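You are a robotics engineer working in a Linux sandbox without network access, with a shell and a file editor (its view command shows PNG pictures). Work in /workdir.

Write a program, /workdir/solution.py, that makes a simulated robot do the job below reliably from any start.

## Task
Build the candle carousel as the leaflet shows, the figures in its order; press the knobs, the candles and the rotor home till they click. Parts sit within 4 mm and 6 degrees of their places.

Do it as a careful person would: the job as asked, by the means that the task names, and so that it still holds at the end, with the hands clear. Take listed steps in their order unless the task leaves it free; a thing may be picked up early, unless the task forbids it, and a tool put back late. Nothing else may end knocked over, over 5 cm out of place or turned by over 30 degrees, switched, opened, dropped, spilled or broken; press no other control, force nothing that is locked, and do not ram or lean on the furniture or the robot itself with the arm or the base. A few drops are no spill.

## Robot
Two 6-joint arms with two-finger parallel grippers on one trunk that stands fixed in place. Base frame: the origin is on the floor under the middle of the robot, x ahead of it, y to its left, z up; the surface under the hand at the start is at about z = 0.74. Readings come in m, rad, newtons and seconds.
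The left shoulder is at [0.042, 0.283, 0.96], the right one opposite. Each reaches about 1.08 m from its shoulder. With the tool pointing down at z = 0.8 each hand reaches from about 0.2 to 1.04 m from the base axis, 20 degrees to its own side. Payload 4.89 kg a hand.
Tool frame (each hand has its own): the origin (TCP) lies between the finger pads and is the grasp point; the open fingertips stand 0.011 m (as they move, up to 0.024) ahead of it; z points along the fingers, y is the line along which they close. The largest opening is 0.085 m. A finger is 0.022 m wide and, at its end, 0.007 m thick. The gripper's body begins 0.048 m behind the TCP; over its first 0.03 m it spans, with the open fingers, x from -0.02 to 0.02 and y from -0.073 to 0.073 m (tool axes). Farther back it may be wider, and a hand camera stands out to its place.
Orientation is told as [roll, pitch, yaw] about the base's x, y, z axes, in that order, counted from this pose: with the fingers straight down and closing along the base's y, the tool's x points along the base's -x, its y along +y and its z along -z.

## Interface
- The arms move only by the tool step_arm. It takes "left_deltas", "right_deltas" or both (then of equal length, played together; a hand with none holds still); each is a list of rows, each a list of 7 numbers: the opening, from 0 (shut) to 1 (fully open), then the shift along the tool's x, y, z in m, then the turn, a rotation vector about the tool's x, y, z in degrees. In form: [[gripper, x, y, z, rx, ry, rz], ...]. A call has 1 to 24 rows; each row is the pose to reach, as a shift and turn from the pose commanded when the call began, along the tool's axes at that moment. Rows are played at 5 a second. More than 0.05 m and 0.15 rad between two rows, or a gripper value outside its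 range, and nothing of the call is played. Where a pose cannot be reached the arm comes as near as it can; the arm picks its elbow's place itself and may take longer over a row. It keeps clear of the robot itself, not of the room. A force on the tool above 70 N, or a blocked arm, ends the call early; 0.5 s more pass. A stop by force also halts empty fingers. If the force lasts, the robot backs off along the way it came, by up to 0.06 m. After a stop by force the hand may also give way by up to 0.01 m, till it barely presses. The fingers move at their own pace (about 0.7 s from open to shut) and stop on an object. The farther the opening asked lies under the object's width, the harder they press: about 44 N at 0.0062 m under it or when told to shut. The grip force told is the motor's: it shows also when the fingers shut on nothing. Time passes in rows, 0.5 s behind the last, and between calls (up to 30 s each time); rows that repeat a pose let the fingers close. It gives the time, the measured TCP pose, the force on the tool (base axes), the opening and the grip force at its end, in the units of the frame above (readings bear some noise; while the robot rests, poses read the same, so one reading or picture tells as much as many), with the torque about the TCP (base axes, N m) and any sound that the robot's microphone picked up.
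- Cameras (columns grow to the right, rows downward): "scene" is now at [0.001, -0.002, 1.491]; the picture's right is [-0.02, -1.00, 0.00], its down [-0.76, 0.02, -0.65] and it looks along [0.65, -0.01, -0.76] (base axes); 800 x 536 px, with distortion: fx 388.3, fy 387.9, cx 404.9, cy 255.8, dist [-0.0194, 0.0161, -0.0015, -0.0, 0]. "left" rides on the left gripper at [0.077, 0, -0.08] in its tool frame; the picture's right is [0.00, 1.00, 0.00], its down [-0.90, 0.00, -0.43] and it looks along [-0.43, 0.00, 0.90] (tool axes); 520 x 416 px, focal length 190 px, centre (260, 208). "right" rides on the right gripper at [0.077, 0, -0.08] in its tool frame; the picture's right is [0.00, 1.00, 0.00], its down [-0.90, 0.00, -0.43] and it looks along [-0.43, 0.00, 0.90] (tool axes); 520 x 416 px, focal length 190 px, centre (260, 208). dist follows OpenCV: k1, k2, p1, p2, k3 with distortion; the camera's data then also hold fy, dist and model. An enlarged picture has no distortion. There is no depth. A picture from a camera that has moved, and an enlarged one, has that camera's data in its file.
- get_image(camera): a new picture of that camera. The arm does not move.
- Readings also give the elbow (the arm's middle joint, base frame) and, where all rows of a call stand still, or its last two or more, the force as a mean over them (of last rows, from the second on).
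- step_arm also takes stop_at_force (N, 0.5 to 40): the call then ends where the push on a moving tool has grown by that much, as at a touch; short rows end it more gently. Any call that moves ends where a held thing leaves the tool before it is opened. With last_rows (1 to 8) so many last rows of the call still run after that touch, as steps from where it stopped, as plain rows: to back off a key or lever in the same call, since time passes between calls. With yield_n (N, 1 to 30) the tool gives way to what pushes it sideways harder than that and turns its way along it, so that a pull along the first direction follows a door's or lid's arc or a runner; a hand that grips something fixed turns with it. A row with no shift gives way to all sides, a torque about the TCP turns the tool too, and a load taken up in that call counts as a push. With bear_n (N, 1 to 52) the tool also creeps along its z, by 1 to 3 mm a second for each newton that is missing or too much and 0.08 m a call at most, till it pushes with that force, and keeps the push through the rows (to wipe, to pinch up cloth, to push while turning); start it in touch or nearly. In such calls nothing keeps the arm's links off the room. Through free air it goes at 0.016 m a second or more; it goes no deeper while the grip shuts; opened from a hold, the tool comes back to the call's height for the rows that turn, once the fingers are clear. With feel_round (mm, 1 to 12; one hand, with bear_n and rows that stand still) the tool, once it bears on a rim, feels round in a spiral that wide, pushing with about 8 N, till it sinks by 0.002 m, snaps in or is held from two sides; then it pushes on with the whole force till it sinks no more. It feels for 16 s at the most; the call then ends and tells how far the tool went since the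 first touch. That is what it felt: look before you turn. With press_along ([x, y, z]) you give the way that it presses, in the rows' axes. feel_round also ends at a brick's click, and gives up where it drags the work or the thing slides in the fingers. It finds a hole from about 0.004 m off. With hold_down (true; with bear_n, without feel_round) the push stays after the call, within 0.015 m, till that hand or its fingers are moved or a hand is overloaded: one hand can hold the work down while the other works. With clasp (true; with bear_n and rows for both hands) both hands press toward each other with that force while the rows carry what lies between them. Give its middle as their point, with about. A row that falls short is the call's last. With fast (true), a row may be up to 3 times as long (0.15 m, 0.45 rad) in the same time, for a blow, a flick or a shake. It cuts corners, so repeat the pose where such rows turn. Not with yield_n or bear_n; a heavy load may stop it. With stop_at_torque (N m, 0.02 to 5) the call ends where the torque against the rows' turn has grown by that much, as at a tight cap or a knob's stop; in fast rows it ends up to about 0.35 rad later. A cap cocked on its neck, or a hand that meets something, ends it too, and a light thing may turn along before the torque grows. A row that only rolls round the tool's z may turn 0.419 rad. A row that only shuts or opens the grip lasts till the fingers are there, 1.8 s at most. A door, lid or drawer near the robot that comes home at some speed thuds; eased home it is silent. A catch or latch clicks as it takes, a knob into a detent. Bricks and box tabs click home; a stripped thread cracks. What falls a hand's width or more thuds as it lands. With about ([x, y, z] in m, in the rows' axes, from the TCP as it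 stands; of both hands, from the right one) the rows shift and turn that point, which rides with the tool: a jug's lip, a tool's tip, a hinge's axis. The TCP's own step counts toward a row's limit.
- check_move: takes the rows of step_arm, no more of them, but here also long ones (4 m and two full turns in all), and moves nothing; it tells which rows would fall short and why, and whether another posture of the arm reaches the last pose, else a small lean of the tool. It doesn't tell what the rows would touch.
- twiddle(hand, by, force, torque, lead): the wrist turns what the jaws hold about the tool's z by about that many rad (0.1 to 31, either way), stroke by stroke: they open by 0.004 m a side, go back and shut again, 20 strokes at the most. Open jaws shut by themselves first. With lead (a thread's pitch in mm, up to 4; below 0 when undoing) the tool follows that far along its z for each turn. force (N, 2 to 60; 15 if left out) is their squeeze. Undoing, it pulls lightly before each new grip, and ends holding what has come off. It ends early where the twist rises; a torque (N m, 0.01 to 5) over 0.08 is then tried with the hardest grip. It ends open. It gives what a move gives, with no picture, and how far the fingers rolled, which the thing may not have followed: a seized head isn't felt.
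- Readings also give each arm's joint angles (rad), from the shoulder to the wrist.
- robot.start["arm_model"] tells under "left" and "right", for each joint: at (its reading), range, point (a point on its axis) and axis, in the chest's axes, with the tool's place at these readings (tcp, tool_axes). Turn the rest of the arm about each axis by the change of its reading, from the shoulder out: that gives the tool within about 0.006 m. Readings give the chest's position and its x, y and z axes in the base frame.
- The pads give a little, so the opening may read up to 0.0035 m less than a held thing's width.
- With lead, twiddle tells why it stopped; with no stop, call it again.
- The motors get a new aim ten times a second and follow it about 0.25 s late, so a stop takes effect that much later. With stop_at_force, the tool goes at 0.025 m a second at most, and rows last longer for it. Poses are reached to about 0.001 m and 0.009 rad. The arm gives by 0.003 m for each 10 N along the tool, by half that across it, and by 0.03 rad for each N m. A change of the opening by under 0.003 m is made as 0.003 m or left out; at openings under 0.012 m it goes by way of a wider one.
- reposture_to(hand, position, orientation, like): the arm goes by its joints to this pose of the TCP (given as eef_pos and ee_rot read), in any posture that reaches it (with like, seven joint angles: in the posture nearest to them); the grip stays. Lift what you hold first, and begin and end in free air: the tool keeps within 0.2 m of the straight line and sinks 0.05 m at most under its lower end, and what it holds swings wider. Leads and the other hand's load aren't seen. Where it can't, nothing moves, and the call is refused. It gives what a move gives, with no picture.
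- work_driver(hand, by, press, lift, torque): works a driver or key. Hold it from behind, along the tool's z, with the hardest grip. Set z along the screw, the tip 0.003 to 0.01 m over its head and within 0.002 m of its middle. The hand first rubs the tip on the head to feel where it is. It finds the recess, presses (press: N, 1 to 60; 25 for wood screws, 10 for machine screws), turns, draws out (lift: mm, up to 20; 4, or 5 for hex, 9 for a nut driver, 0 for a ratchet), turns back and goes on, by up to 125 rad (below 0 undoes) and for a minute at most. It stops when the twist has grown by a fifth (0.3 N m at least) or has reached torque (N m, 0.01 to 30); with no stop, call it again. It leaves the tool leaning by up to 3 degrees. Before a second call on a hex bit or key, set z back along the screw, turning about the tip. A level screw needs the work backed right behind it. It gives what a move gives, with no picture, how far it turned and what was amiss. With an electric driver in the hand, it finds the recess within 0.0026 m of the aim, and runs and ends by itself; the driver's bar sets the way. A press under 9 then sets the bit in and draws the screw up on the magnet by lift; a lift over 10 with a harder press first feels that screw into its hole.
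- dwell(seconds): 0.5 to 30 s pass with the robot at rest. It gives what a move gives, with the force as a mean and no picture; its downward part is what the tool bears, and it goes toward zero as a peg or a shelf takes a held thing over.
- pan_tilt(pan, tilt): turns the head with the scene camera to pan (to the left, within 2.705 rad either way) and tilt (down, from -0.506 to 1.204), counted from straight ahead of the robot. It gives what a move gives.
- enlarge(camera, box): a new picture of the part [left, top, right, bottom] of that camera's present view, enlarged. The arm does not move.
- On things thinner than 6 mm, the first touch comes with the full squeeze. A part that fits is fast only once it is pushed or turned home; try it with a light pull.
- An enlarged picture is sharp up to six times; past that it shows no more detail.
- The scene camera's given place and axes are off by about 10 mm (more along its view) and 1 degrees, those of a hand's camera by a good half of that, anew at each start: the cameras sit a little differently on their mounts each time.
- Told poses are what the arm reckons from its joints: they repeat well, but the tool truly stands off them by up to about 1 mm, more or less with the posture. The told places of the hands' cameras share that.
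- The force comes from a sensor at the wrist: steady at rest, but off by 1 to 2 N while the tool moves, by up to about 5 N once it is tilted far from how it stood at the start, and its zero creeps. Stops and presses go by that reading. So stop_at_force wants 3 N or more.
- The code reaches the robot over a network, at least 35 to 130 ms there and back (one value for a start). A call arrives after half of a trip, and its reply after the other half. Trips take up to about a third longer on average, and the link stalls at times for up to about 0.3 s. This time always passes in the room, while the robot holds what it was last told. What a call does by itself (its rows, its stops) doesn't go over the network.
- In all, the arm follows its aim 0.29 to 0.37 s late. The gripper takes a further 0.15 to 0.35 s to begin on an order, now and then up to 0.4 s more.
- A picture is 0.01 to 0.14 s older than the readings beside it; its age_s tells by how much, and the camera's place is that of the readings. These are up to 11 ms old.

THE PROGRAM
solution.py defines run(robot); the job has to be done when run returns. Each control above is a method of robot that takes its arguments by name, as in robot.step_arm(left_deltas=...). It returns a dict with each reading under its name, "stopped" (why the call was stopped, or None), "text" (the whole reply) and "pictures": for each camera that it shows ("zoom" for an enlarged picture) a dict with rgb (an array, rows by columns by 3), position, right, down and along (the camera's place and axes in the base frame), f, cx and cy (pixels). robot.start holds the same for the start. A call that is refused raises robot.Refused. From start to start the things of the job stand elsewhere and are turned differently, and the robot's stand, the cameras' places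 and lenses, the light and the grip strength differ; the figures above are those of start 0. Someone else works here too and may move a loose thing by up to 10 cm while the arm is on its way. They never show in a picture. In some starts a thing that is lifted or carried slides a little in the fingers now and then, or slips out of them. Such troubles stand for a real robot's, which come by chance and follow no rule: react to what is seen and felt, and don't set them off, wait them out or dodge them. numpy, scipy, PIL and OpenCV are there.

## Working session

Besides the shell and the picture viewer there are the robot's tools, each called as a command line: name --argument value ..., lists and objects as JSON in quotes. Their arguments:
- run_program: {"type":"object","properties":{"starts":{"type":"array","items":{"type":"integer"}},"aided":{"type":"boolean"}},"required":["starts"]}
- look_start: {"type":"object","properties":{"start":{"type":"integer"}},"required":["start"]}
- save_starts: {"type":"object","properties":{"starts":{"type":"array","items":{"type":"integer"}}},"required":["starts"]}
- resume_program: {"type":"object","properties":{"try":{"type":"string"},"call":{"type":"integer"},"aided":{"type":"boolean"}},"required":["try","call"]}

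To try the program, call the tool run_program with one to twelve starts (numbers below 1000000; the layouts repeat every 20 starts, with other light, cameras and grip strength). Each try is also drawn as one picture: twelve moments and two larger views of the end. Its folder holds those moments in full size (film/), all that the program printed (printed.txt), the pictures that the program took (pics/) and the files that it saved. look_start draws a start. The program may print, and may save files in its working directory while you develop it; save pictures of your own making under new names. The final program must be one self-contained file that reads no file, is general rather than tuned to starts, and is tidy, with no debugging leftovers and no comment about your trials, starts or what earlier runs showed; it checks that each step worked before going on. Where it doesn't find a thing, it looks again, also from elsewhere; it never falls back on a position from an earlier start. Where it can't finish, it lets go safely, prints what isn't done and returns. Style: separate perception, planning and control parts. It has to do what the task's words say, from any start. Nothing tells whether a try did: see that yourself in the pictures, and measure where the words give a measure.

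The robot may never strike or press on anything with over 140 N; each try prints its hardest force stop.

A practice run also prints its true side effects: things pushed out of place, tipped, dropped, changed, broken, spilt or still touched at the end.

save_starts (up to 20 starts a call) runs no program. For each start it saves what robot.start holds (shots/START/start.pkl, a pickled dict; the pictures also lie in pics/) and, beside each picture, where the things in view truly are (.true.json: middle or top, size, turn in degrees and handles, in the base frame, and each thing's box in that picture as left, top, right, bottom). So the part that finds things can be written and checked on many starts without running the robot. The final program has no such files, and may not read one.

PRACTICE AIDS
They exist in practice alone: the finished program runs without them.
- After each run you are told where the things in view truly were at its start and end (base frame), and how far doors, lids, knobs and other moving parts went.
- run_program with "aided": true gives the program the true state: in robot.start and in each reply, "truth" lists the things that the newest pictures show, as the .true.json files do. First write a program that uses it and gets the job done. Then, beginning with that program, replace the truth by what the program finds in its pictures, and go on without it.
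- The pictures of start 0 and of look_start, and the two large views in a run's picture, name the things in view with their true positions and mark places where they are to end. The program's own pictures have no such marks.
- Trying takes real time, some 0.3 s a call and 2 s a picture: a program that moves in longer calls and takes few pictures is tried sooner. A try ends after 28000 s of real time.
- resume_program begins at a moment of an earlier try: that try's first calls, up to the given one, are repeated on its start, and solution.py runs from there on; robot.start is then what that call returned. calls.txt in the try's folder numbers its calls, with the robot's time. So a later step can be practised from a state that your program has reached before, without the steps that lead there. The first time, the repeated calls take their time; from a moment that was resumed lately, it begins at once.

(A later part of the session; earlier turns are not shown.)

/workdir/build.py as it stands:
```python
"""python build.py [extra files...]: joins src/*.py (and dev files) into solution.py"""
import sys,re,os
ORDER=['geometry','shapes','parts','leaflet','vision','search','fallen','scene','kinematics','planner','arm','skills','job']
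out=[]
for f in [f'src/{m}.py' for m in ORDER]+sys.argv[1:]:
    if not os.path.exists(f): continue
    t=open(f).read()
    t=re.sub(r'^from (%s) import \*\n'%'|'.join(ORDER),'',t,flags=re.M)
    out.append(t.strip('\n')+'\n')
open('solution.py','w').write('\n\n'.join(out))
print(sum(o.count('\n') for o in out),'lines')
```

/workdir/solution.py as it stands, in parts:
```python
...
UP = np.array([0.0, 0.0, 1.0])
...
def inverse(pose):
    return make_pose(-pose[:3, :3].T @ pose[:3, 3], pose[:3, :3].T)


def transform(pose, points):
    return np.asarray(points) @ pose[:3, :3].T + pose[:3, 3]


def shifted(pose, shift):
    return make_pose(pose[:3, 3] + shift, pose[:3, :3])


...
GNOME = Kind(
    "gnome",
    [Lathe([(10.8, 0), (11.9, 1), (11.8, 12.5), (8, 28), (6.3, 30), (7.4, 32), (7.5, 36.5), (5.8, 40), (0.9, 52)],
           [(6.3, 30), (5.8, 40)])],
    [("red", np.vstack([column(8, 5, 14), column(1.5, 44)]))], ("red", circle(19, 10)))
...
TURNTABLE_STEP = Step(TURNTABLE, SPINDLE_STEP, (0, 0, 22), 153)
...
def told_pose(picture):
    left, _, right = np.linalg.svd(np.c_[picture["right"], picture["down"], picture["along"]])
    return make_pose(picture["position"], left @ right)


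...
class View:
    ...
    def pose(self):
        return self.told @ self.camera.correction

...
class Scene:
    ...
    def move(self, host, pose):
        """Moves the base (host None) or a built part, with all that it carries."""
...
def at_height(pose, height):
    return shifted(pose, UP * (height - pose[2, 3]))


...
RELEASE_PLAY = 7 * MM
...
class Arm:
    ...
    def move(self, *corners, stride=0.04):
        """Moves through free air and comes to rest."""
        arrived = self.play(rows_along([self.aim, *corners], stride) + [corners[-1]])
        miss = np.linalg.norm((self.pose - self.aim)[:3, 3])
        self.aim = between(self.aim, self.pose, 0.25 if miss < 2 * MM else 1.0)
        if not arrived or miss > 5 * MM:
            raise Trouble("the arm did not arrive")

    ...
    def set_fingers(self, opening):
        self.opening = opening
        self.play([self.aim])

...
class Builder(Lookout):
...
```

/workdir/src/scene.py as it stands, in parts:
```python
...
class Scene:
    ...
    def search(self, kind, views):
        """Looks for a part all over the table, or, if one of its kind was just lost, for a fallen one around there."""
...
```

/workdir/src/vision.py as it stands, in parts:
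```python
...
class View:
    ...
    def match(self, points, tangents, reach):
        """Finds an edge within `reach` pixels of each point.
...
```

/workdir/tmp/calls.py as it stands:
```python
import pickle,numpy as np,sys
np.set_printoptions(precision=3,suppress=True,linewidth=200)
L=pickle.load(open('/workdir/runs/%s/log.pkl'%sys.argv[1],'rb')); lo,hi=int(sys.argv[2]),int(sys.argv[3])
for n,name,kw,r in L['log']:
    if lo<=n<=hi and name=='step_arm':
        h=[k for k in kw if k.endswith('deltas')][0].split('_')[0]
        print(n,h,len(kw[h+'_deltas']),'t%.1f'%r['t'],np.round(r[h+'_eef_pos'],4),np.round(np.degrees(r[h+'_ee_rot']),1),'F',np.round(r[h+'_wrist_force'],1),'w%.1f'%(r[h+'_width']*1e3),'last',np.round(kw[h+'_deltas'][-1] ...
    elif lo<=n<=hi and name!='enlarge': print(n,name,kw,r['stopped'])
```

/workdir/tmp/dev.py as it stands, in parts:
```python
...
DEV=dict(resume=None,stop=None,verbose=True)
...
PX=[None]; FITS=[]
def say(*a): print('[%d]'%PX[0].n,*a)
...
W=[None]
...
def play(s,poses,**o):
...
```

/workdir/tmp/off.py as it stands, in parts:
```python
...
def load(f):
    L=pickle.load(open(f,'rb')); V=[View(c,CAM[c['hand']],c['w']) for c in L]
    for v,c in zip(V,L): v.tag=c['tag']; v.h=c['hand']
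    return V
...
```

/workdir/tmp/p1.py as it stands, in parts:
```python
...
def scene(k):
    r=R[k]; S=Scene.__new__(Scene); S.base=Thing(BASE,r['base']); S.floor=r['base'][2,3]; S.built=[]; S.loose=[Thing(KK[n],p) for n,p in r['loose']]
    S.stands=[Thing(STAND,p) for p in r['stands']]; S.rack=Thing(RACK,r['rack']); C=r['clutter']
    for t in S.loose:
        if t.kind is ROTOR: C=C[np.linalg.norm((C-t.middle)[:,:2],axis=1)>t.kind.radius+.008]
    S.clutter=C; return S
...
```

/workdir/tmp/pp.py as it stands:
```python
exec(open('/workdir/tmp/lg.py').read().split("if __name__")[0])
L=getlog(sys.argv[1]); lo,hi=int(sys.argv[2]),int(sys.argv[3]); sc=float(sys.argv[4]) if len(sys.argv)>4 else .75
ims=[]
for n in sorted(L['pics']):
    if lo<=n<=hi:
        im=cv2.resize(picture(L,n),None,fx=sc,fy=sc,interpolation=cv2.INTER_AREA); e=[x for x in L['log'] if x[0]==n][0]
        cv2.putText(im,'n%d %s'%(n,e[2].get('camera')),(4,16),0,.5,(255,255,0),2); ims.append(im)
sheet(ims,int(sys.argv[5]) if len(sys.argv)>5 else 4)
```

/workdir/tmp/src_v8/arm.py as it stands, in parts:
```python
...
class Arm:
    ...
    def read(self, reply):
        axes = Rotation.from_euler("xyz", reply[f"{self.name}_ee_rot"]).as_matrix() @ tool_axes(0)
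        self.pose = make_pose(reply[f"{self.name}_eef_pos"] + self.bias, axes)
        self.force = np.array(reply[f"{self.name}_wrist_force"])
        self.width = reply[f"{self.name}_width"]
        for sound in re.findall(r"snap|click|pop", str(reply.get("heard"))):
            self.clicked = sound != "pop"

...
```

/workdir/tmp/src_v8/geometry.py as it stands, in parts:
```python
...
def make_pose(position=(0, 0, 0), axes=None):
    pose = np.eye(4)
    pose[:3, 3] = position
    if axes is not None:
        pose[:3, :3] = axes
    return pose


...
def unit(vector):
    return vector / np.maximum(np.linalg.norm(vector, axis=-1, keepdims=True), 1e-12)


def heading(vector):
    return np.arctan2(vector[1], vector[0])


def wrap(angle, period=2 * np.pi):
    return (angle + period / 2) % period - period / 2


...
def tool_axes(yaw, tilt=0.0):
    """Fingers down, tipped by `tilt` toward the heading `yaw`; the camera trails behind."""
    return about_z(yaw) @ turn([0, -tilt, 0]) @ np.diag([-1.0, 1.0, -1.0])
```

View /workdir/runs/033_start47/film.png

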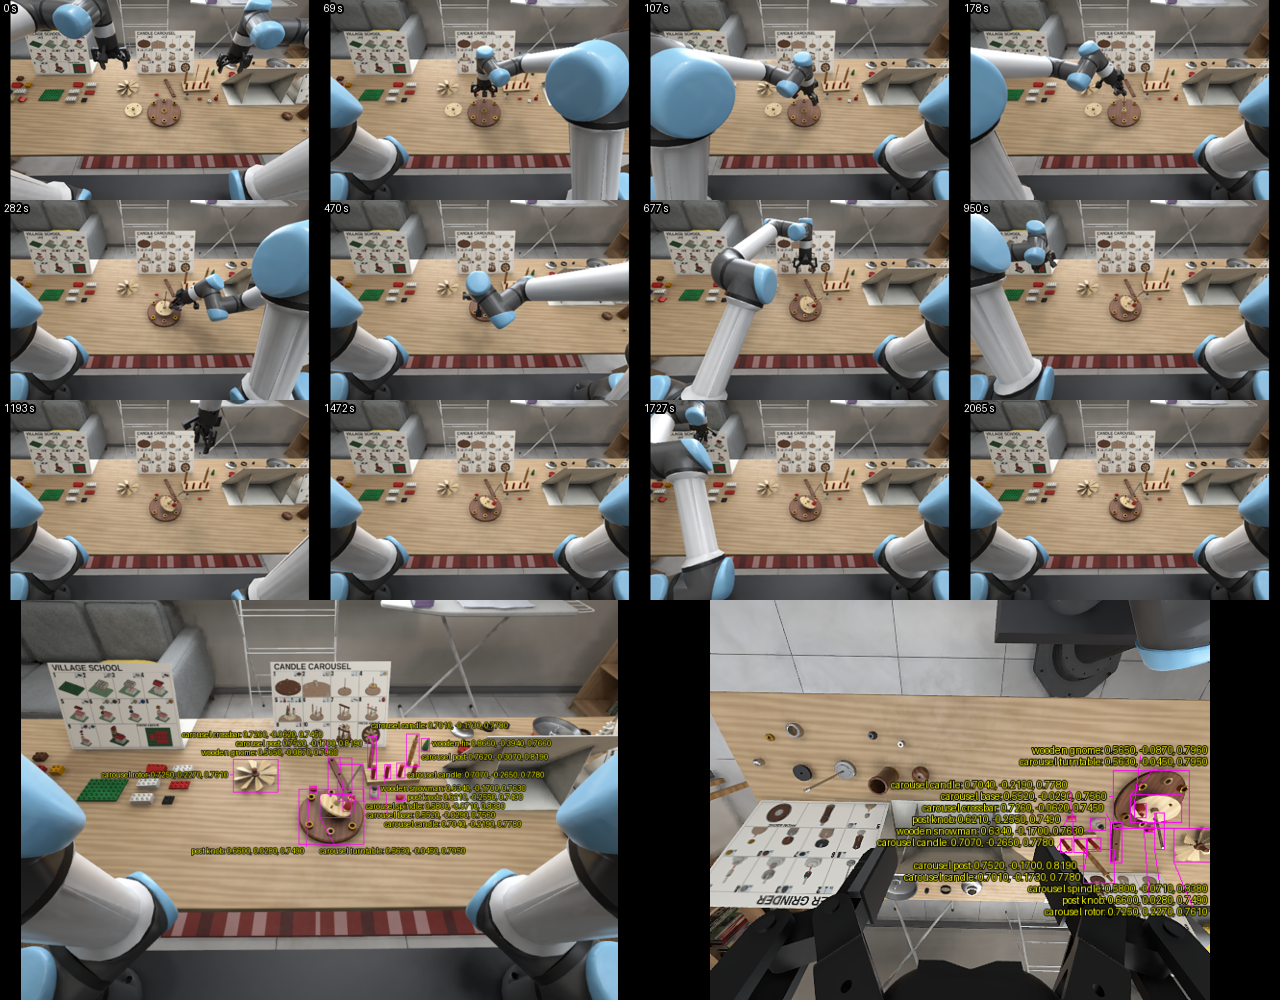

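```bash
cd /workdir; python tmp/calls.py 033_start47 205 232 | cut -c1-200; python tmp/pp.py 033_start47 218 229 0.6 4; sed -n '57,110p' runs/033_start47/full.txt | grep -v "fit#" | cut -c1-160
```

```text
205 right 1 t290.7 [ 0.512 -0.069  0.824] [ -0.1 -38.5  74.2] F [ 0.8  1.5 -1.4] w23.8 last [ 0.     0.001 -0.     0.001  0.     0.     0.   ] 
207 right 1 t291.7 [ 0.512 -0.069  0.821] [ -0.1 -38.5  74.2] F [ 0.4  1.1 -1.3] w23.8 last [ 0.     0.001 -0.     0.001  0.     0.     0.   ] 
209 right 1 t292.8 [ 0.512 -0.068  0.821] [ -0.1 -38.5  74.2] F [ 0.6  1.2 -1.6] w23.8 last [ 0.     0.001 -0.     0.001  0.     0.     0.   ] 
211 right 1 t293.8 [ 0.512 -0.068  0.819] [ -0.1 -38.5  74.2] F [ 0.6  1.  -1.5] w23.8 last [ 0.     0.001 -0.     0.001  0.     0.     0.   ] 
213 right 1 t294.8 [ 0.512 -0.068  0.818] [ -0.1 -38.5  74.2] F [ 0.6  1.3 -1.8] w23.8 last [ 0.     0.001 -0.     0.001  0.     0.     0.   ] 
215 right 1 t295.8 [ 0.512 -0.068  0.817] [ -0.1 -38.5  74.2] F [ 0.6  1.4 -1.6] w23.8 last [ 0.     0.001 -0.     0.001  0.     0.     0.   ] 
217 right 1 t296.9 [ 0.513 -0.068  0.816] [ -0.1 -38.5  74.2] F [ 0.6  1.2 -1.2] w23.8 last [ 0.     0.001 -0.     0.001  0.     0.     0.   ] 
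219 right 4 t298.5 [ 0.515 -0.067  0.817] [  1.3 -37.2  73.3] F [ 0.1  1.2 -1.7] w23.8 last [ 0.    -0.001 -0.001  0.    -1.113  1.417  0.723] 
221 right 1 t299.5 [ 0.515 -0.067  0.817] [  1.3 -37.2  73.3] F [ 0.3  0.8 -1.6] w23.8 last [ 0. -0.  0. -0.  0.  0.  0.] 
222 right 1 t300.8 [ 0.515 -0.067  0.817] [  1.3 -37.2  73.3] F [ 0.2  1.2 -1.5] w30.2 last [0.362 0.    0.    0.    0.    0.    0.   ] 
223 right 4 t302.2 [ 0.514 -0.067  0.847] [  1.3 -37.2  73.3] F [ 0.4  1.1 -2.1] w30.2 last [ 0.362 -0.018  0.001 -0.024  0.     0.     0.   ] 
224 right 9 t305.4 [ 0.582 -0.086  0.87 ] [  1.5 -36.9  73.2] F [ 0.1  1.3 -1.3] w31.3 last [ 0.362 -0.015 -0.07  -0.02   0.     0.     0.   ] 
227 right 3 t306.8 [ 0.514 -0.068  0.872] [  1.5 -36.9  73.2] F [ 0.9  1.3 -1.7] w31.3 last [ 0.362  0.     0.07   0.     0.018 -0.051 -0.038] 
230 right 1 t308.7 [ 0.515 -0.068  0.871] [  1.5 -36.9  73.2] F [ 0.9  1.6 -1.7] w85.3 last [1. 0. 0. 0. 0. 0. 0.] 
231 right 24 t314.4 [0.504 0.016 1.014] [  0.1 -25.5 -63.1] F [ 0.2 -1.7  0.1] w85.3 last [  1.     -0.148   0.035  -0.066  71.784   4.028 117.054] 
232 right 5 t316.1 [0.504 0.021 1.017] [ -0.1 -24.9 -69.9] F [-0.1 -1.8  0.3] w85.3 last [ 1.     0.002  0.001 -0.005  2.978  0.571  6.183] 
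[190]   peg tipped -2.1 fig out/on/up [-0.1 -0.7 14.6] lean 3.5 z 45.6
[192]   peg tipped -2.2 fig out/on/up [0.1 0.6 5.1] lean 3.6 z 45.6
[194]   peg tipped -2.1 fig out/on/up [ 1.1 -0.5  3. ] lean 3.6 z 45.6
[197]   sink True F [ 0.3  1.4 -1.2] part [ -3.  -39.2  60.6]
[198]   peg tipped -2.1 fig out/on/up [ 1.4 -0.3  1.1] lean 3.5 z 45.7
[199]   sink True F [ 0.1  1.4 -1.4] part [ -2.9 -39.   59.7]
[200]   peg tipped -2.2 fig out/on/up [ 1.3 -0.1  0.3] lean 3.7 z 45.7
[201]   sink True F [ 0.2  1.4 -1.3] part [ -3.1 -39.2  58.6]
[202]   peg tipped -2.5 fig out/on/up [ 1.3 -0.3 -0.5] lean 4.1 z 45.7
[203]   sink True F [ 0.5  1.5 -1.5] part [ -3.  -39.1  57.4]
[204]   peg tipped -3.0 fig out/on/up [ 0.7 -0.2 -1.3] lean 5.0 z 45.8
[205]   sink True F [ 0.8  1.5 -1.4] part [ -3.1 -39.2  56.5]
[206]   peg tipped -3.2 fig out/on/up [ 0.8 -0.  -2. ] lean 5.4 z 45.8
[207]   sink True F [ 0.4  1.1 -1.3] part [ -3.2 -39.3  54.4]
[208]   peg tipped -3.4 fig out/on/up [ 0.7  0.9 -3.7] lean 5.7 z 45.6
[209]   sink True F [ 0.6  1.2 -1.6] part [ -3.  -38.3  53.5]
[210]   peg tipped -3.5 fig out/on/up [-0.3  1.2 -4.5] lean 6.0 z 45.6
[211]   sink True F [ 0.6  1.  -1.5] part [ -3.1 -38.3  52.4]
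[212]   peg tipped -3.4 fig out/on/up [-0.   1.1 -5.7] lean 5.8 z 45.5
[213]   sink True F [ 0.6  1.3 -1.8] part [ -3.  -38.4  51.3]
[214]   peg tipped -3.5 fig out/on/up [-0.2  1.3 -6.5] lean 5.9 z 45.3
```

View /workdir/tmp/a.png

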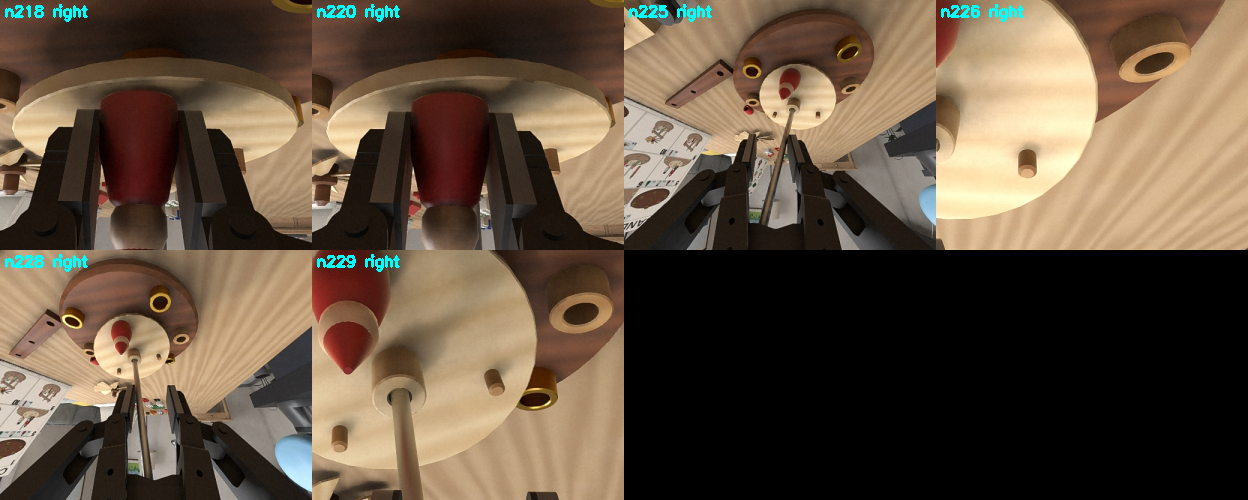

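```bash
cd /workdir; cat > tmp/c2.py <<'E'
import glob,re,os
for d in sorted(glob.glob('/workdir/runs/02[6-9]_*')+glob.glob('/workdir/runs/03[0-9]_*')):
    if not os.path.exists(d+'/full.txt'): continue
    t=open(d+'/full.txt').read()
    for name in ('gnome','snowman'):
      for blk in re.split(r'STEP ',t):
        if re.match(r'\d+ '+name,blk) and 'peg tipped' in blk:
            P=re.findall(r'peg tipped (\S+) fig out/on/up \[(.*?)\] lean (\S+) z (\S+)',blk)
            b=re.search(r'built \w+ .* lean (\S+)',blk); pl=re.findall(r'place (\S+)',blk)
            if name=='gnome': print(os.path.basename(d),name,pl[-1] if pl else '','first',P[0][0],P[0][2],'max',max(float(p[2]) for p in P),'before',P[-2][0],P[-2][2],'[%s]'%P[-2][1],'eased',P[-1][0],P[-1][2],'[%s]'%P[-1][1],'rest',b and b.group(1))
E
python tmp/c2.py | cut -c1-190
```

```text
026_start25 gnome 1/35/0 first -0.5 1.1 max 4.7 before -2.9 4.6 [-0.1  0.6 -8.8] eased -2.9 4.7 [-0.2  0.6 -8.8] rest 6.5
026_start27 gnome -91/27/3 first -1.4 3.7 max 5.7 before -2.7 5.1 [ 1.  -0.7 -8.9] eased -3.5 5.7 [ 0.4 -0.9 -9.1] rest 6.6
026_start28 gnome -105/26/3 first -0.9 3.3 max 5.2 before -1.2 3.8 [ 0.1 -0.  -9. ] eased -2.8 5.2 [ 0.2 -0.4 -9.2] rest 6.3
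027_start25 gnome 0/29/-1 first -2.9 4.6 max 5.2 before -3.1 5.0 [-0.2  0.3 -8.6] eased -3.2 5.1 [ 0.   0.5 -9.7] rest 6.8
027_start25 gnome 0/37/0 first 2.7 4.4 max 4.9 before 2.2 3.8 [ 0.9 -0.5 -9.1] eased -1.7 3.8 [ 0.9  0.  -9.1] rest 3.2
027_start29 gnome -4/35/-1 first -0.4 1.7 max 5.1 before -0.7 1.6 [ 0.   0.4 -8.5] eased -3.2 5.1 [ 1.3  0.5 -9.3] rest 6.0
030_start34 gnome 25/35/1 first -0.2 0.3 max 4.7 before -0.3 0.4 [ 0.1 -0.5 -8.4] eased -2.9 4.7 [  0.4   0.4 -10.2] rest 6.5
030_start35 gnome 22/35/-0 first -0.7 1.1 max 5.3 before -1.1 1.8 [ 0.4  0.3 -9.5] eased -3.3 5.3 [ 0.5  0.2 -9.1] rest 5.0
030_start36 gnome 26/35/-0 first -0.3 0.8 max 5.0 before -0.1 0.6 [ 0.5  0.  -9.3] eased -3.1 5.0 [ 1.   0.6 -9.2] rest 6.1
030_start37 gnome 60/32/-1 first 2.4 3.8 max 5.9 before 1.4 2.3 [ 0.3 -2.1 -9. ] eased -3.7 5.9 [ 0.1 -2.  -9. ] rest 7.3
030_start38 gnome -0/35/-1 first -0.1 0.3 max 5.3 before -2.7 4.9 [ 0.2  0.3 -8.7] eased -3.3 5.3 [ 0.   0.6 -9.1] rest 5.4
030_start39 gnome -14/36/-1 first -0.6 1.2 max 6.9 before -3.0 5.0 [ 0.6 -0.8 -8.8] eased -4.3 6.9 [ 0.8 -0.7 -8.3] rest 5.7
031_start34 gnome 10/35/1 first -0.5 0.8 max 5.0 before -0.6 1.0 [ 0.6  0.3 -9. ] eased -3.2 5.0 [  0.4   0.7 -10. ] rest 5.4
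031_start37 gnome 75/32/1 first 2.2 3.6 max 6.0 before 1.0 2.5 [-0.4 -2.5 -8.8] eased -3.8 6.0 [ 0.3 -2.9 -9. ] rest 5.8
031_start40 gnome 16/27/2 first -2.1 4.1 max 5.5 before -2.9 4.8 [ 0.2  0.3 -9.7] eased -3.1 5.1 [ 0.2 -0.3 -9.7] rest 7.3
031_start41 gnome 33/32/-2 first 1.5 3.0 max 6.4 before -0.5 3.8 [ 0.4  3.2 -8.8] eased -3.9 6.4 [ 0.3  3.5 -8.2] rest 5.3
031_start50 gnome -16/27/-2 first -1.3 3.2 max 5.5 before -2.8 5.0 [-0.5  0.1 -8.6] eased -3.4 5.5 [ 0.1  0.9 -8.9] rest 5.6
031_start51 gnome 21/36/2 first -0.8 2.7 max 6.0 before -2.4 4.5 [ 0.5 -0.  -9.2] eased -3.8 6.0 [ 0.   0.1 -8.8] rest 5.6
031_start52 gnome -4/34/-2 first 0.0 2.0 max 4.9 before -0.4 2.1 [-0.5 -5.6 -8.6] eased -3.0 4.9 [-0.8 -5.  -9.7] rest 6.4
031_start53 gnome 1/25/-1 first -0.0 0.1 max 4.8 before -2.0 3.3 [-0.1 -0.4 -8.9] eased -3.0 4.8 [-0.4 -0.2 -9.1] rest 5.4
033_start41 gnome 47/34/1 first 0.2 0.8 max 7.1 before -0.3 1.2 [ 1.   0.  -8.4] eased -4.5 7.1 [ 0.7  0.1 -8.9] rest 6.9
033_start42 gnome 37/34/-1 first 0.1 1.5 max 6.6 before -1.4 2.4 [ 0.1  0.8 -9. ] eased -4.1 6.6 [-0.1  1.  -8.7] rest 7.0
033_start43 gnome 8/35/-1 first -0.4 0.7 max 4.9 before -0.6 0.9 [ 0.4  0.4 -8.9] eased -3.1 4.9 [ 0.6  0.  -9.2] rest 6.0
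033_start44 gnome -79/26/0 first -1.3 2.1 max 5.9 before -3.1 5.0 [ 0.4  0.1 -8.9] eased -3.7 5.9 [ 0.5  0.3 -8.4] rest 5.5
033_start45 gnome 0/36/-1 first -1.3 2.4 max 6.6 before -3.4 5.4 [-1.   0.6 -9.4] eased -4.1 6.6 [-0.7  0.1 -8.8] rest 7.2
033_start46 gnome 46/35/-0 first -0.3 0.5 max 3.9 before -1.7 2.8 [-0.  -0.7 -9.4] eased -2.4 3.9 [ 0.  -0.5 -9.6] rest 4.7
033_start47 gnome 74/38/-0 first -2.1 3.5 max 6.0 before -3.6 5.9 [ 0.   1.4 -9.2] eased -3.1 5.1 [-0.9  2.  -9. ] rest None
033_start48 gnome 15/34/0 first 0.7 1.0 max 6.9 before -4.1 6.9 [-0.2  4.6 -9.3] eased -3.5 5.7 [-0.6  5.7 -8.6] rest 7.3
033_start49 gnome -4/35/-0 first -0.6 1.2 max 5.6 before -3.5 5.6 [-0.6  0.1 -8.6] eased -3.3 5.3 [-0.7 -0.5 -8.6] rest 6.0
```

```bash
cd /workdir; cat > tmp/topple.py <<'E'
DEV['only']=[0,1,2,3]; DEV['keys']=('TR ','Trouble','Error','END'); DEV['maxrec']=0
def tr(tag):
    px=PX[0]; p=px.start['pictures']['scene']; T=told_pose(p); c=W[0].scene.base.middle+UP*.06
    l=transform(inverse(T),c); u,v=l[:2]/l[2]*p['f']+(p['cx'],p['cy'])
    r=px._r.enlarge(camera='scene',box=[int(u-100),int(v-67),int(u+100),int(v+67)]); px.n+=1
    cv2.imwrite('peek_%d.jpg'%px.n,r['pictures']['zoom']['rgb'][...,::-1])
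    T=r.get('truth',[]); T=T['things'] if isinstance(T,dict) else T
    say('TR ',tag,*['%s %s %s'%(t['name'].split()[-1][:4],(np.array(t['centre'])*1000).round().astype(int),t.get('tilt')) for t in T if t['name'].split()[-1] in ('bearing','spindle','turntable','gnome')])
_lg=Builder.let_go
def let_go(self,arm,push=0.0):
    if arm.load.kind is not GNOME or TURNTABLE_STEP not in self.scene.built: return _lg(self,arm,push)
    tr('held')
    arm.play([at_height(arm.aim, max(arm.aim[2, 3], arm.pose[2, 3] - push))])
    part, arm.load, arm.target = arm.carried, None, None
    arm.set_fingers(arm.width + RELEASE_PLAY); tr('open')
    arm.move(shifted(arm.aim, UP * 0.03), stride=0.01); tr('up'); PX[0].dwell(seconds=2); tr('late')
    raise Halt
Builder.let_go=let_go
E
cp runs/033_start47/solution.py tmp/sol33.py; python build.py tmp/dev.py tmp/topple.py
```

```text
2890 lines
```

run_program --starts '[47,67]' --aided true

```text
start 47: the program ran to its end; ended at 302 s after 227 calls; force stops 0; side effects: none; picture: runs/034_start47/film.png
truly, at the start (base frame, m): carousel base middle [0.518, -0.02, 0.756], turned -1.0 degrees; spindle bearing middle [0.597, -0.309, 0.749], turned 121.0 degrees; carousel spindle middle [0.757, -0.238, 0.832], turned 94.0 degrees; carousel turntable middle [0.54, 0.168, 0.752], turned -73.0 degrees; wooden fir middle [0.866, -0.394, 0.766], turned 148.0 degrees; wooden snowman middle [0.634, -0.17, 0.763], turned 145.0 degrees; wooden gnome middle [0.62, -0.359, 0.766], turned -85.0 degrees; carousel post middle [0.752, -0.17, 0.819], turned 94.0 degrees; carousel post middle [0.762, -0.307, 0.819], turned 94.0 degrees; carousel crossbar middle [0.726, -0.062, 0.745], turned 18.0 degrees; post knob middle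 [0.66, 0.028, 0.749], turned 78.0 degrees; post knob middle [0.621, -0.255, 0.749], turned -63.0 degrees; carousel rotor middle [0.725, 0.227, 0.761], turned 108.0 degrees; carousel candle middle [0.701, -0.173, 0.778], turned 94.0 degrees; carousel candle middle [0.704, -0.219, 0.778], turned 94.0 degrees; carousel candle middle [0.707, -0.265, 0.778], turned 94.0 degrees
truly, at the end (base frame, m): carousel base middle [0.518, -0.02, 0.756], turned -1.0 degrees; spindle bearing middle [0.519, -0.02, 0.767], turned 123.0 degrees; carousel spindle middle [0.512, -0.023, 0.85], turned 90.0 degrees; carousel turntable middle [0.517, -0.02, 0.797], turned -60.0 degrees; wooden fir middle [0.866, -0.394, 0.766], turned 148.0 degrees; wooden snowman middle [0.634, -0.17, 0.763], turned 145.0 degrees; wooden gnome middle [0.484, -0.039, 0.814], turned -84.0 degrees; carousel post middle [0.752, -0.17, 0.819], turned 94.0 degrees; carousel post middle [0.762, -0.307, 0.819], turned 94.0 degrees; carousel crossbar middle [0.726, -0.062, 0.745], turned 18.0 degrees; post knob middle [0.66, 0.028, 0.749], turned 78.0 degrees; post knob middle [0.621, -0.255, 0.749], turned -63.0 degrees; carousel rotor middle [0.725, 0.227, 0.761], turned 108.0 degrees; carousel candle middle [0.701, -0.173, 0.778], turned 94.0 degrees; carousel candle middle [0.704, -0.219, 0.778], turned 94.0 degrees; carousel candle middle [0.707, -0.265, 0.778], turned 94.0 degrees
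[220] TR  held bear [519 -20 767] 0 spin [512 -23 850] 5 turn [517 -20 797] 6 gnom [485 -38 814] 2
[223] TR  open bear [519 -20 767] 0 spin [512 -23 850] 5 turn [517 -20 796] 5 gnom [484 -39 814] 5
[225] TR  up bear [519 -20 767] 0 spin [512 -23 850] 5 turn [517 -20 797] 5 gnom [484 -39 814] 5
[227] TR  late bear [519 -20 767] 0 spin [512 -23 850] 5 turn [517 -20 797] 5 gnom [484 -39 814] 5
END t=302 open ['gnome']

real 414 s, cpu 40, calls 227, pics 93

start 67: the program ran to its end; ended at 172 s after 104 calls; force stops 0; side effects: none; picture: runs/034_start67/film.png
truly, at the start (base frame, m): carousel base middle [0.518, -0.02, 0.756], turned -1.0 degrees; spindle bearing middle [0.597, -0.309, 0.749], turned 121.0 degrees; carousel spindle middle [0.757, -0.238, 0.832], turned 94.0 degrees; carousel turntable middle [0.54, 0.168, 0.752], turned -73.0 degrees; wooden fir middle [0.866, -0.394, 0.766], turned 148.0 degrees; wooden snowman middle [0.634, -0.17, 0.763], turned 145.0 degrees; wooden gnome middle [0.62, -0.359, 0.766], turned -85.0 degrees; carousel post middle [0.752, -0.17, 0.819], turned 94.0 degrees; carousel post middle [0.762, -0.307, 0.819], turned 94.0 degrees; carousel crossbar middle [0.726, -0.062, 0.745], turned 18.0 degrees; post knob middle [0.66, 0.028, 0.749], turned 78.0 degrees; post knob middle [0.621, -0.255, 0.749], turned -63.0 degrees; carousel rotor middle [0.725, 0.227, 0.761], turned 108.0 degrees; carousel candle middle [0.701, -0.173, 0.778], turned 94.0 degrees; carousel candle middle [0.704, -0.219, 0.778], turned 94.0 degrees; carousel candle middle [0.707, -0.265, 0.778], turned 94.0 degrees
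truly, at the end (base frame, m): carousel base middle [0.518, -0.02, 0.756], turned -1.0 degrees; spindle bearing middle [0.518, -0.02, 0.767], turned 121.0 degrees; carousel spindle middle [0.757, -0.239, 0.833], turned 94.0 degrees; carousel turntable middle [0.54, 0.168, 0.752], turned -73.0 degrees; wooden fir middle [0.866, -0.394, 0.766], turned 148.0 degrees; wooden snowman middle [0.634, -0.17, 0.763], turned 145.0 degrees; wooden gnome middle [0.62, -0.359, 0.766], turned -85.0 degrees; carousel post middle [0.752, -0.17, 0.819], turned 94.0 degrees; carousel post middle [0.762, -0.307, 0.819], turned 94.0 degrees; carousel crossbar middle [0.726, -0.062, 0.745], turned 18.0 degrees; post knob middle [0.66, 0.028, 0.749], turned 78.0 degrees; post knob middle [0.621, -0.255, 0.749], turned -63.0 degrees; carousel rotor middle [0.725, 0.227, 0.761], turned 108.0 degrees; carousel candle middle [0.7, -0.173, 0.778], turned 94.0 degrees; carousel candle middle [0.704, -0.219, 0.778], turned 94.0 degrees; carousel candle middle [0.707, -0.265, 0.778], turned 94.0 degrees
Trouble: the spindle slipped out of the fingers.
END t=172 open ['spindle', 'turntable', 'gnome']

real 214 s, cpu 30, calls 104, pics 47
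```

```bash
cd /workdir; python - <<'E'
t=open('tmp/topple.py').read()
t=t.replace("for t in T if t['name'].split()[-1] in ('bearing','spindle','turntable','gnome')])","for t in T if t['name'].split()[-1] in ('bearing','spindle','turntable','gnome')]); return {t['name'].split()[-1]:t for t in T}")
t=t.replace("""tr('late')
    raise Halt""","""T=tr('late')
    arm.move(shifted(arm.aim,-.05*arm.aim[:3,2]),stride=.01); arm.move(at_height(arm.aim,1.05)); arm.set_fingers(0)
    T=tr('clear'); c=np.array(T['spindle']['centre']); b=self.scene.base.pose[:3,3]+UP*.0234; top=b+2*(c-b); d=unit((c-b)*(1,1,0))
    yaw=wrap(heading(d)+np.pi/2,np.pi); axes=tool_axes(yaw)
    p=top-d*.018+UP*.018
    arm.move(make_pose(p+UP*.1,axes)); arm.move(make_pose(p,axes),stride=.01)
    for k in range(1,22):
        arm.move(make_pose(p+d*(.004+.002*k),axes),stride=.001); T=tr('push %d'%(2*k))
        if T.get('spindle',{}).get('tilt',0)>25: break
    raise Halt""").replace("DEV['keys']=('TR ','Trouble','Error','END')","DEV['keys']=('Trouble','Error','END')")
open('tmp/topple.py','w').write(t)
E
python build.py tmp/dev.py tmp/topple.py
```

```text
2898 lines
```

run_program --starts '[47]' --aided true

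```text
start 47: the program ran to its end; ended at 315 s after 238 calls; force stops 0; side effects: none; picture: runs/035_start47/film.png
truly, at the start (base frame, m): carousel base middle [0.518, -0.02, 0.756], turned -1.0 degrees; spindle bearing middle [0.597, -0.309, 0.749], turned 121.0 degrees; carousel spindle middle [0.757, -0.238, 0.832], turned 94.0 degrees; carousel turntable middle [0.54, 0.168, 0.752], turned -73.0 degrees; wooden fir middle [0.866, -0.394, 0.766], turned 148.0 degrees; wooden snowman middle [0.634, -0.17, 0.763], turned 145.0 degrees; wooden gnome middle [0.62, -0.359, 0.766], turned -85.0 degrees; carousel post middle [0.752, -0.17, 0.819], turned 94.0 degrees; carousel post middle [0.762, -0.307, 0.819], turned 94.0 degrees; carousel crossbar middle [0.726, -0.062, 0.745], turned 18.0 degrees; post knob middle [0.66, 0.028, 0.749], turned 78.0 degrees; post knob middle [0.621, -0.255, 0.749], turned -63.0 degrees; carousel rotor middle [0.725, 0.227, 0.761], turned 108.0 degrees; carousel candle middle [0.701, -0.173, 0.778], turned 94.0 degrees; carousel candle middle [0.704, -0.219, 0.778], turned 94.0 degrees; carousel candle middle [0.707, -0.265, 0.778], turned 94.0 degrees
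truly, at the end (base frame, m): carousel base middle [0.518, -0.02, 0.756], turned -1.0 degrees; spindle bearing middle [0.518, -0.02, 0.77], turned 118.0 degrees; carousel spindle middle [0.477, -0.046, 0.839], turned 100.0 degrees; carousel turntable middle [0.503, -0.029, 0.795], turned -58.0 degrees; wooden fir middle [0.866, -0.394, 0.766], turned 148.0 degrees; wooden snowman middle [0.634, -0.17, 0.763], turned 145.0 degrees; wooden gnome middle [0.467, -0.051, 0.793], turned -77.0 degrees; carousel post middle [0.752, -0.17, 0.819], turned 94.0 degrees; carousel post middle [0.762, -0.307, 0.819], turned 94.0 degrees; carousel crossbar middle [0.726, -0.062, 0.745], turned 18.0 degrees; post knob middle [0.66, 0.028, 0.749], turned 78.0 degrees; post knob middle [0.621, -0.255, 0.749], turned -63.0 degrees; carousel rotor middle [0.725, 0.227, 0.761], turned 108.0 degrees; carousel candle middle [0.701, -0.173, 0.778], turned 94.0 degrees; carousel candle middle [0.704, -0.219, 0.778], turned 94.0 degrees; carousel candle middle [0.707, -0.265, 0.778], turned 94.0 degrees
END t=315 open ['gnome']

real 413 s, cpu 36, calls 238, pics 93
```

```bash
cd /workdir; grep "TR " runs/035_start47/full.txt
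```

```text
[219] TR  held bear [519 -20 767] 0 spin [513 -24 850] 5 turn [517 -21 796] 5 gnom [486 -39 814] 2
[222] TR  open bear [519 -20 767] 0 spin [512 -24 850] 5 turn [517 -21 797] 5 gnom [484 -40 813] 5
[224] TR  up bear [519 -20 767] 0 spin [512 -24 850] 5 turn [517 -21 797] 6 gnom [484 -40 813] 6
[226] TR  late bear [519 -20 767] 0 spin [512 -24 850] 5 turn [517 -21 797] 6 gnom [484 -40 813] 6
[230] TR  clear bear [519 -20 767] 0 spin [512 -24 850] 5 turn [517 -21 797] 6 gnom [484 -40 813] 6
[234] TR  push 2 bear [518 -20 767] 1 spin [512 -25 850] 6 turn [517 -21 797] 6 gnom [483 -41 813] 6
[236] TR  push 4 bear [518 -20 767] 2 spin [510 -26 850] 7 turn [516 -22 797] 8 gnom [482 -42 812] 8
[238] TR  push 6 bear [518 -20 770] 35 spin [477 -46 839] 35 turn [503 -29 795] 32 gnom [467 -51 793] 32
```

```bash
cd /workdir && wc -l src/*.py && cat mk build.py
```

```text
   133 src/arm.py
   119 src/fallen.py
    99 src/geometry.py
    99 src/job.py
    59 src/kinematics.py
    31 src/leaflet.py
   166 src/parts.py
   527 src/planner.py
   371 src/scene.py
   248 src/search.py
   174 src/shapes.py
   399 src/skills.py
   308 src/vision.py
  2733 total
#!/bin/bash
# ./mk [python overrides]: dev build
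cd /workdir; echo "$1" > tmp/over.py; python build.py tmp/dev.py tmp/over.py && python -c "import ast;ast.parse(open('solution.py').read())"
"""python build.py [extra files...]: joins src/*.py (and dev files) into solution.py"""
import sys,re,os
ORDER=['geometry','shapes','parts','leaflet','vision','search','fallen','scene','kinematics','planner','arm','skills','job']
out=[]
for f in [f'src/{m}.py' for m in ORDER]+sys.argv[1:]:
    if not os.path.exists(f): continue
    t=open(f).read()
    t=re.sub(r'^from (%s) import \*\n'%'|'.join(ORDER),'',t,flags=re.M)
    out.append(t.strip('\n')+'\n')
open('solution.py','w').write('\n\n'.join(out))
print(sum(o.count('\n') for o in out),'lines')
```

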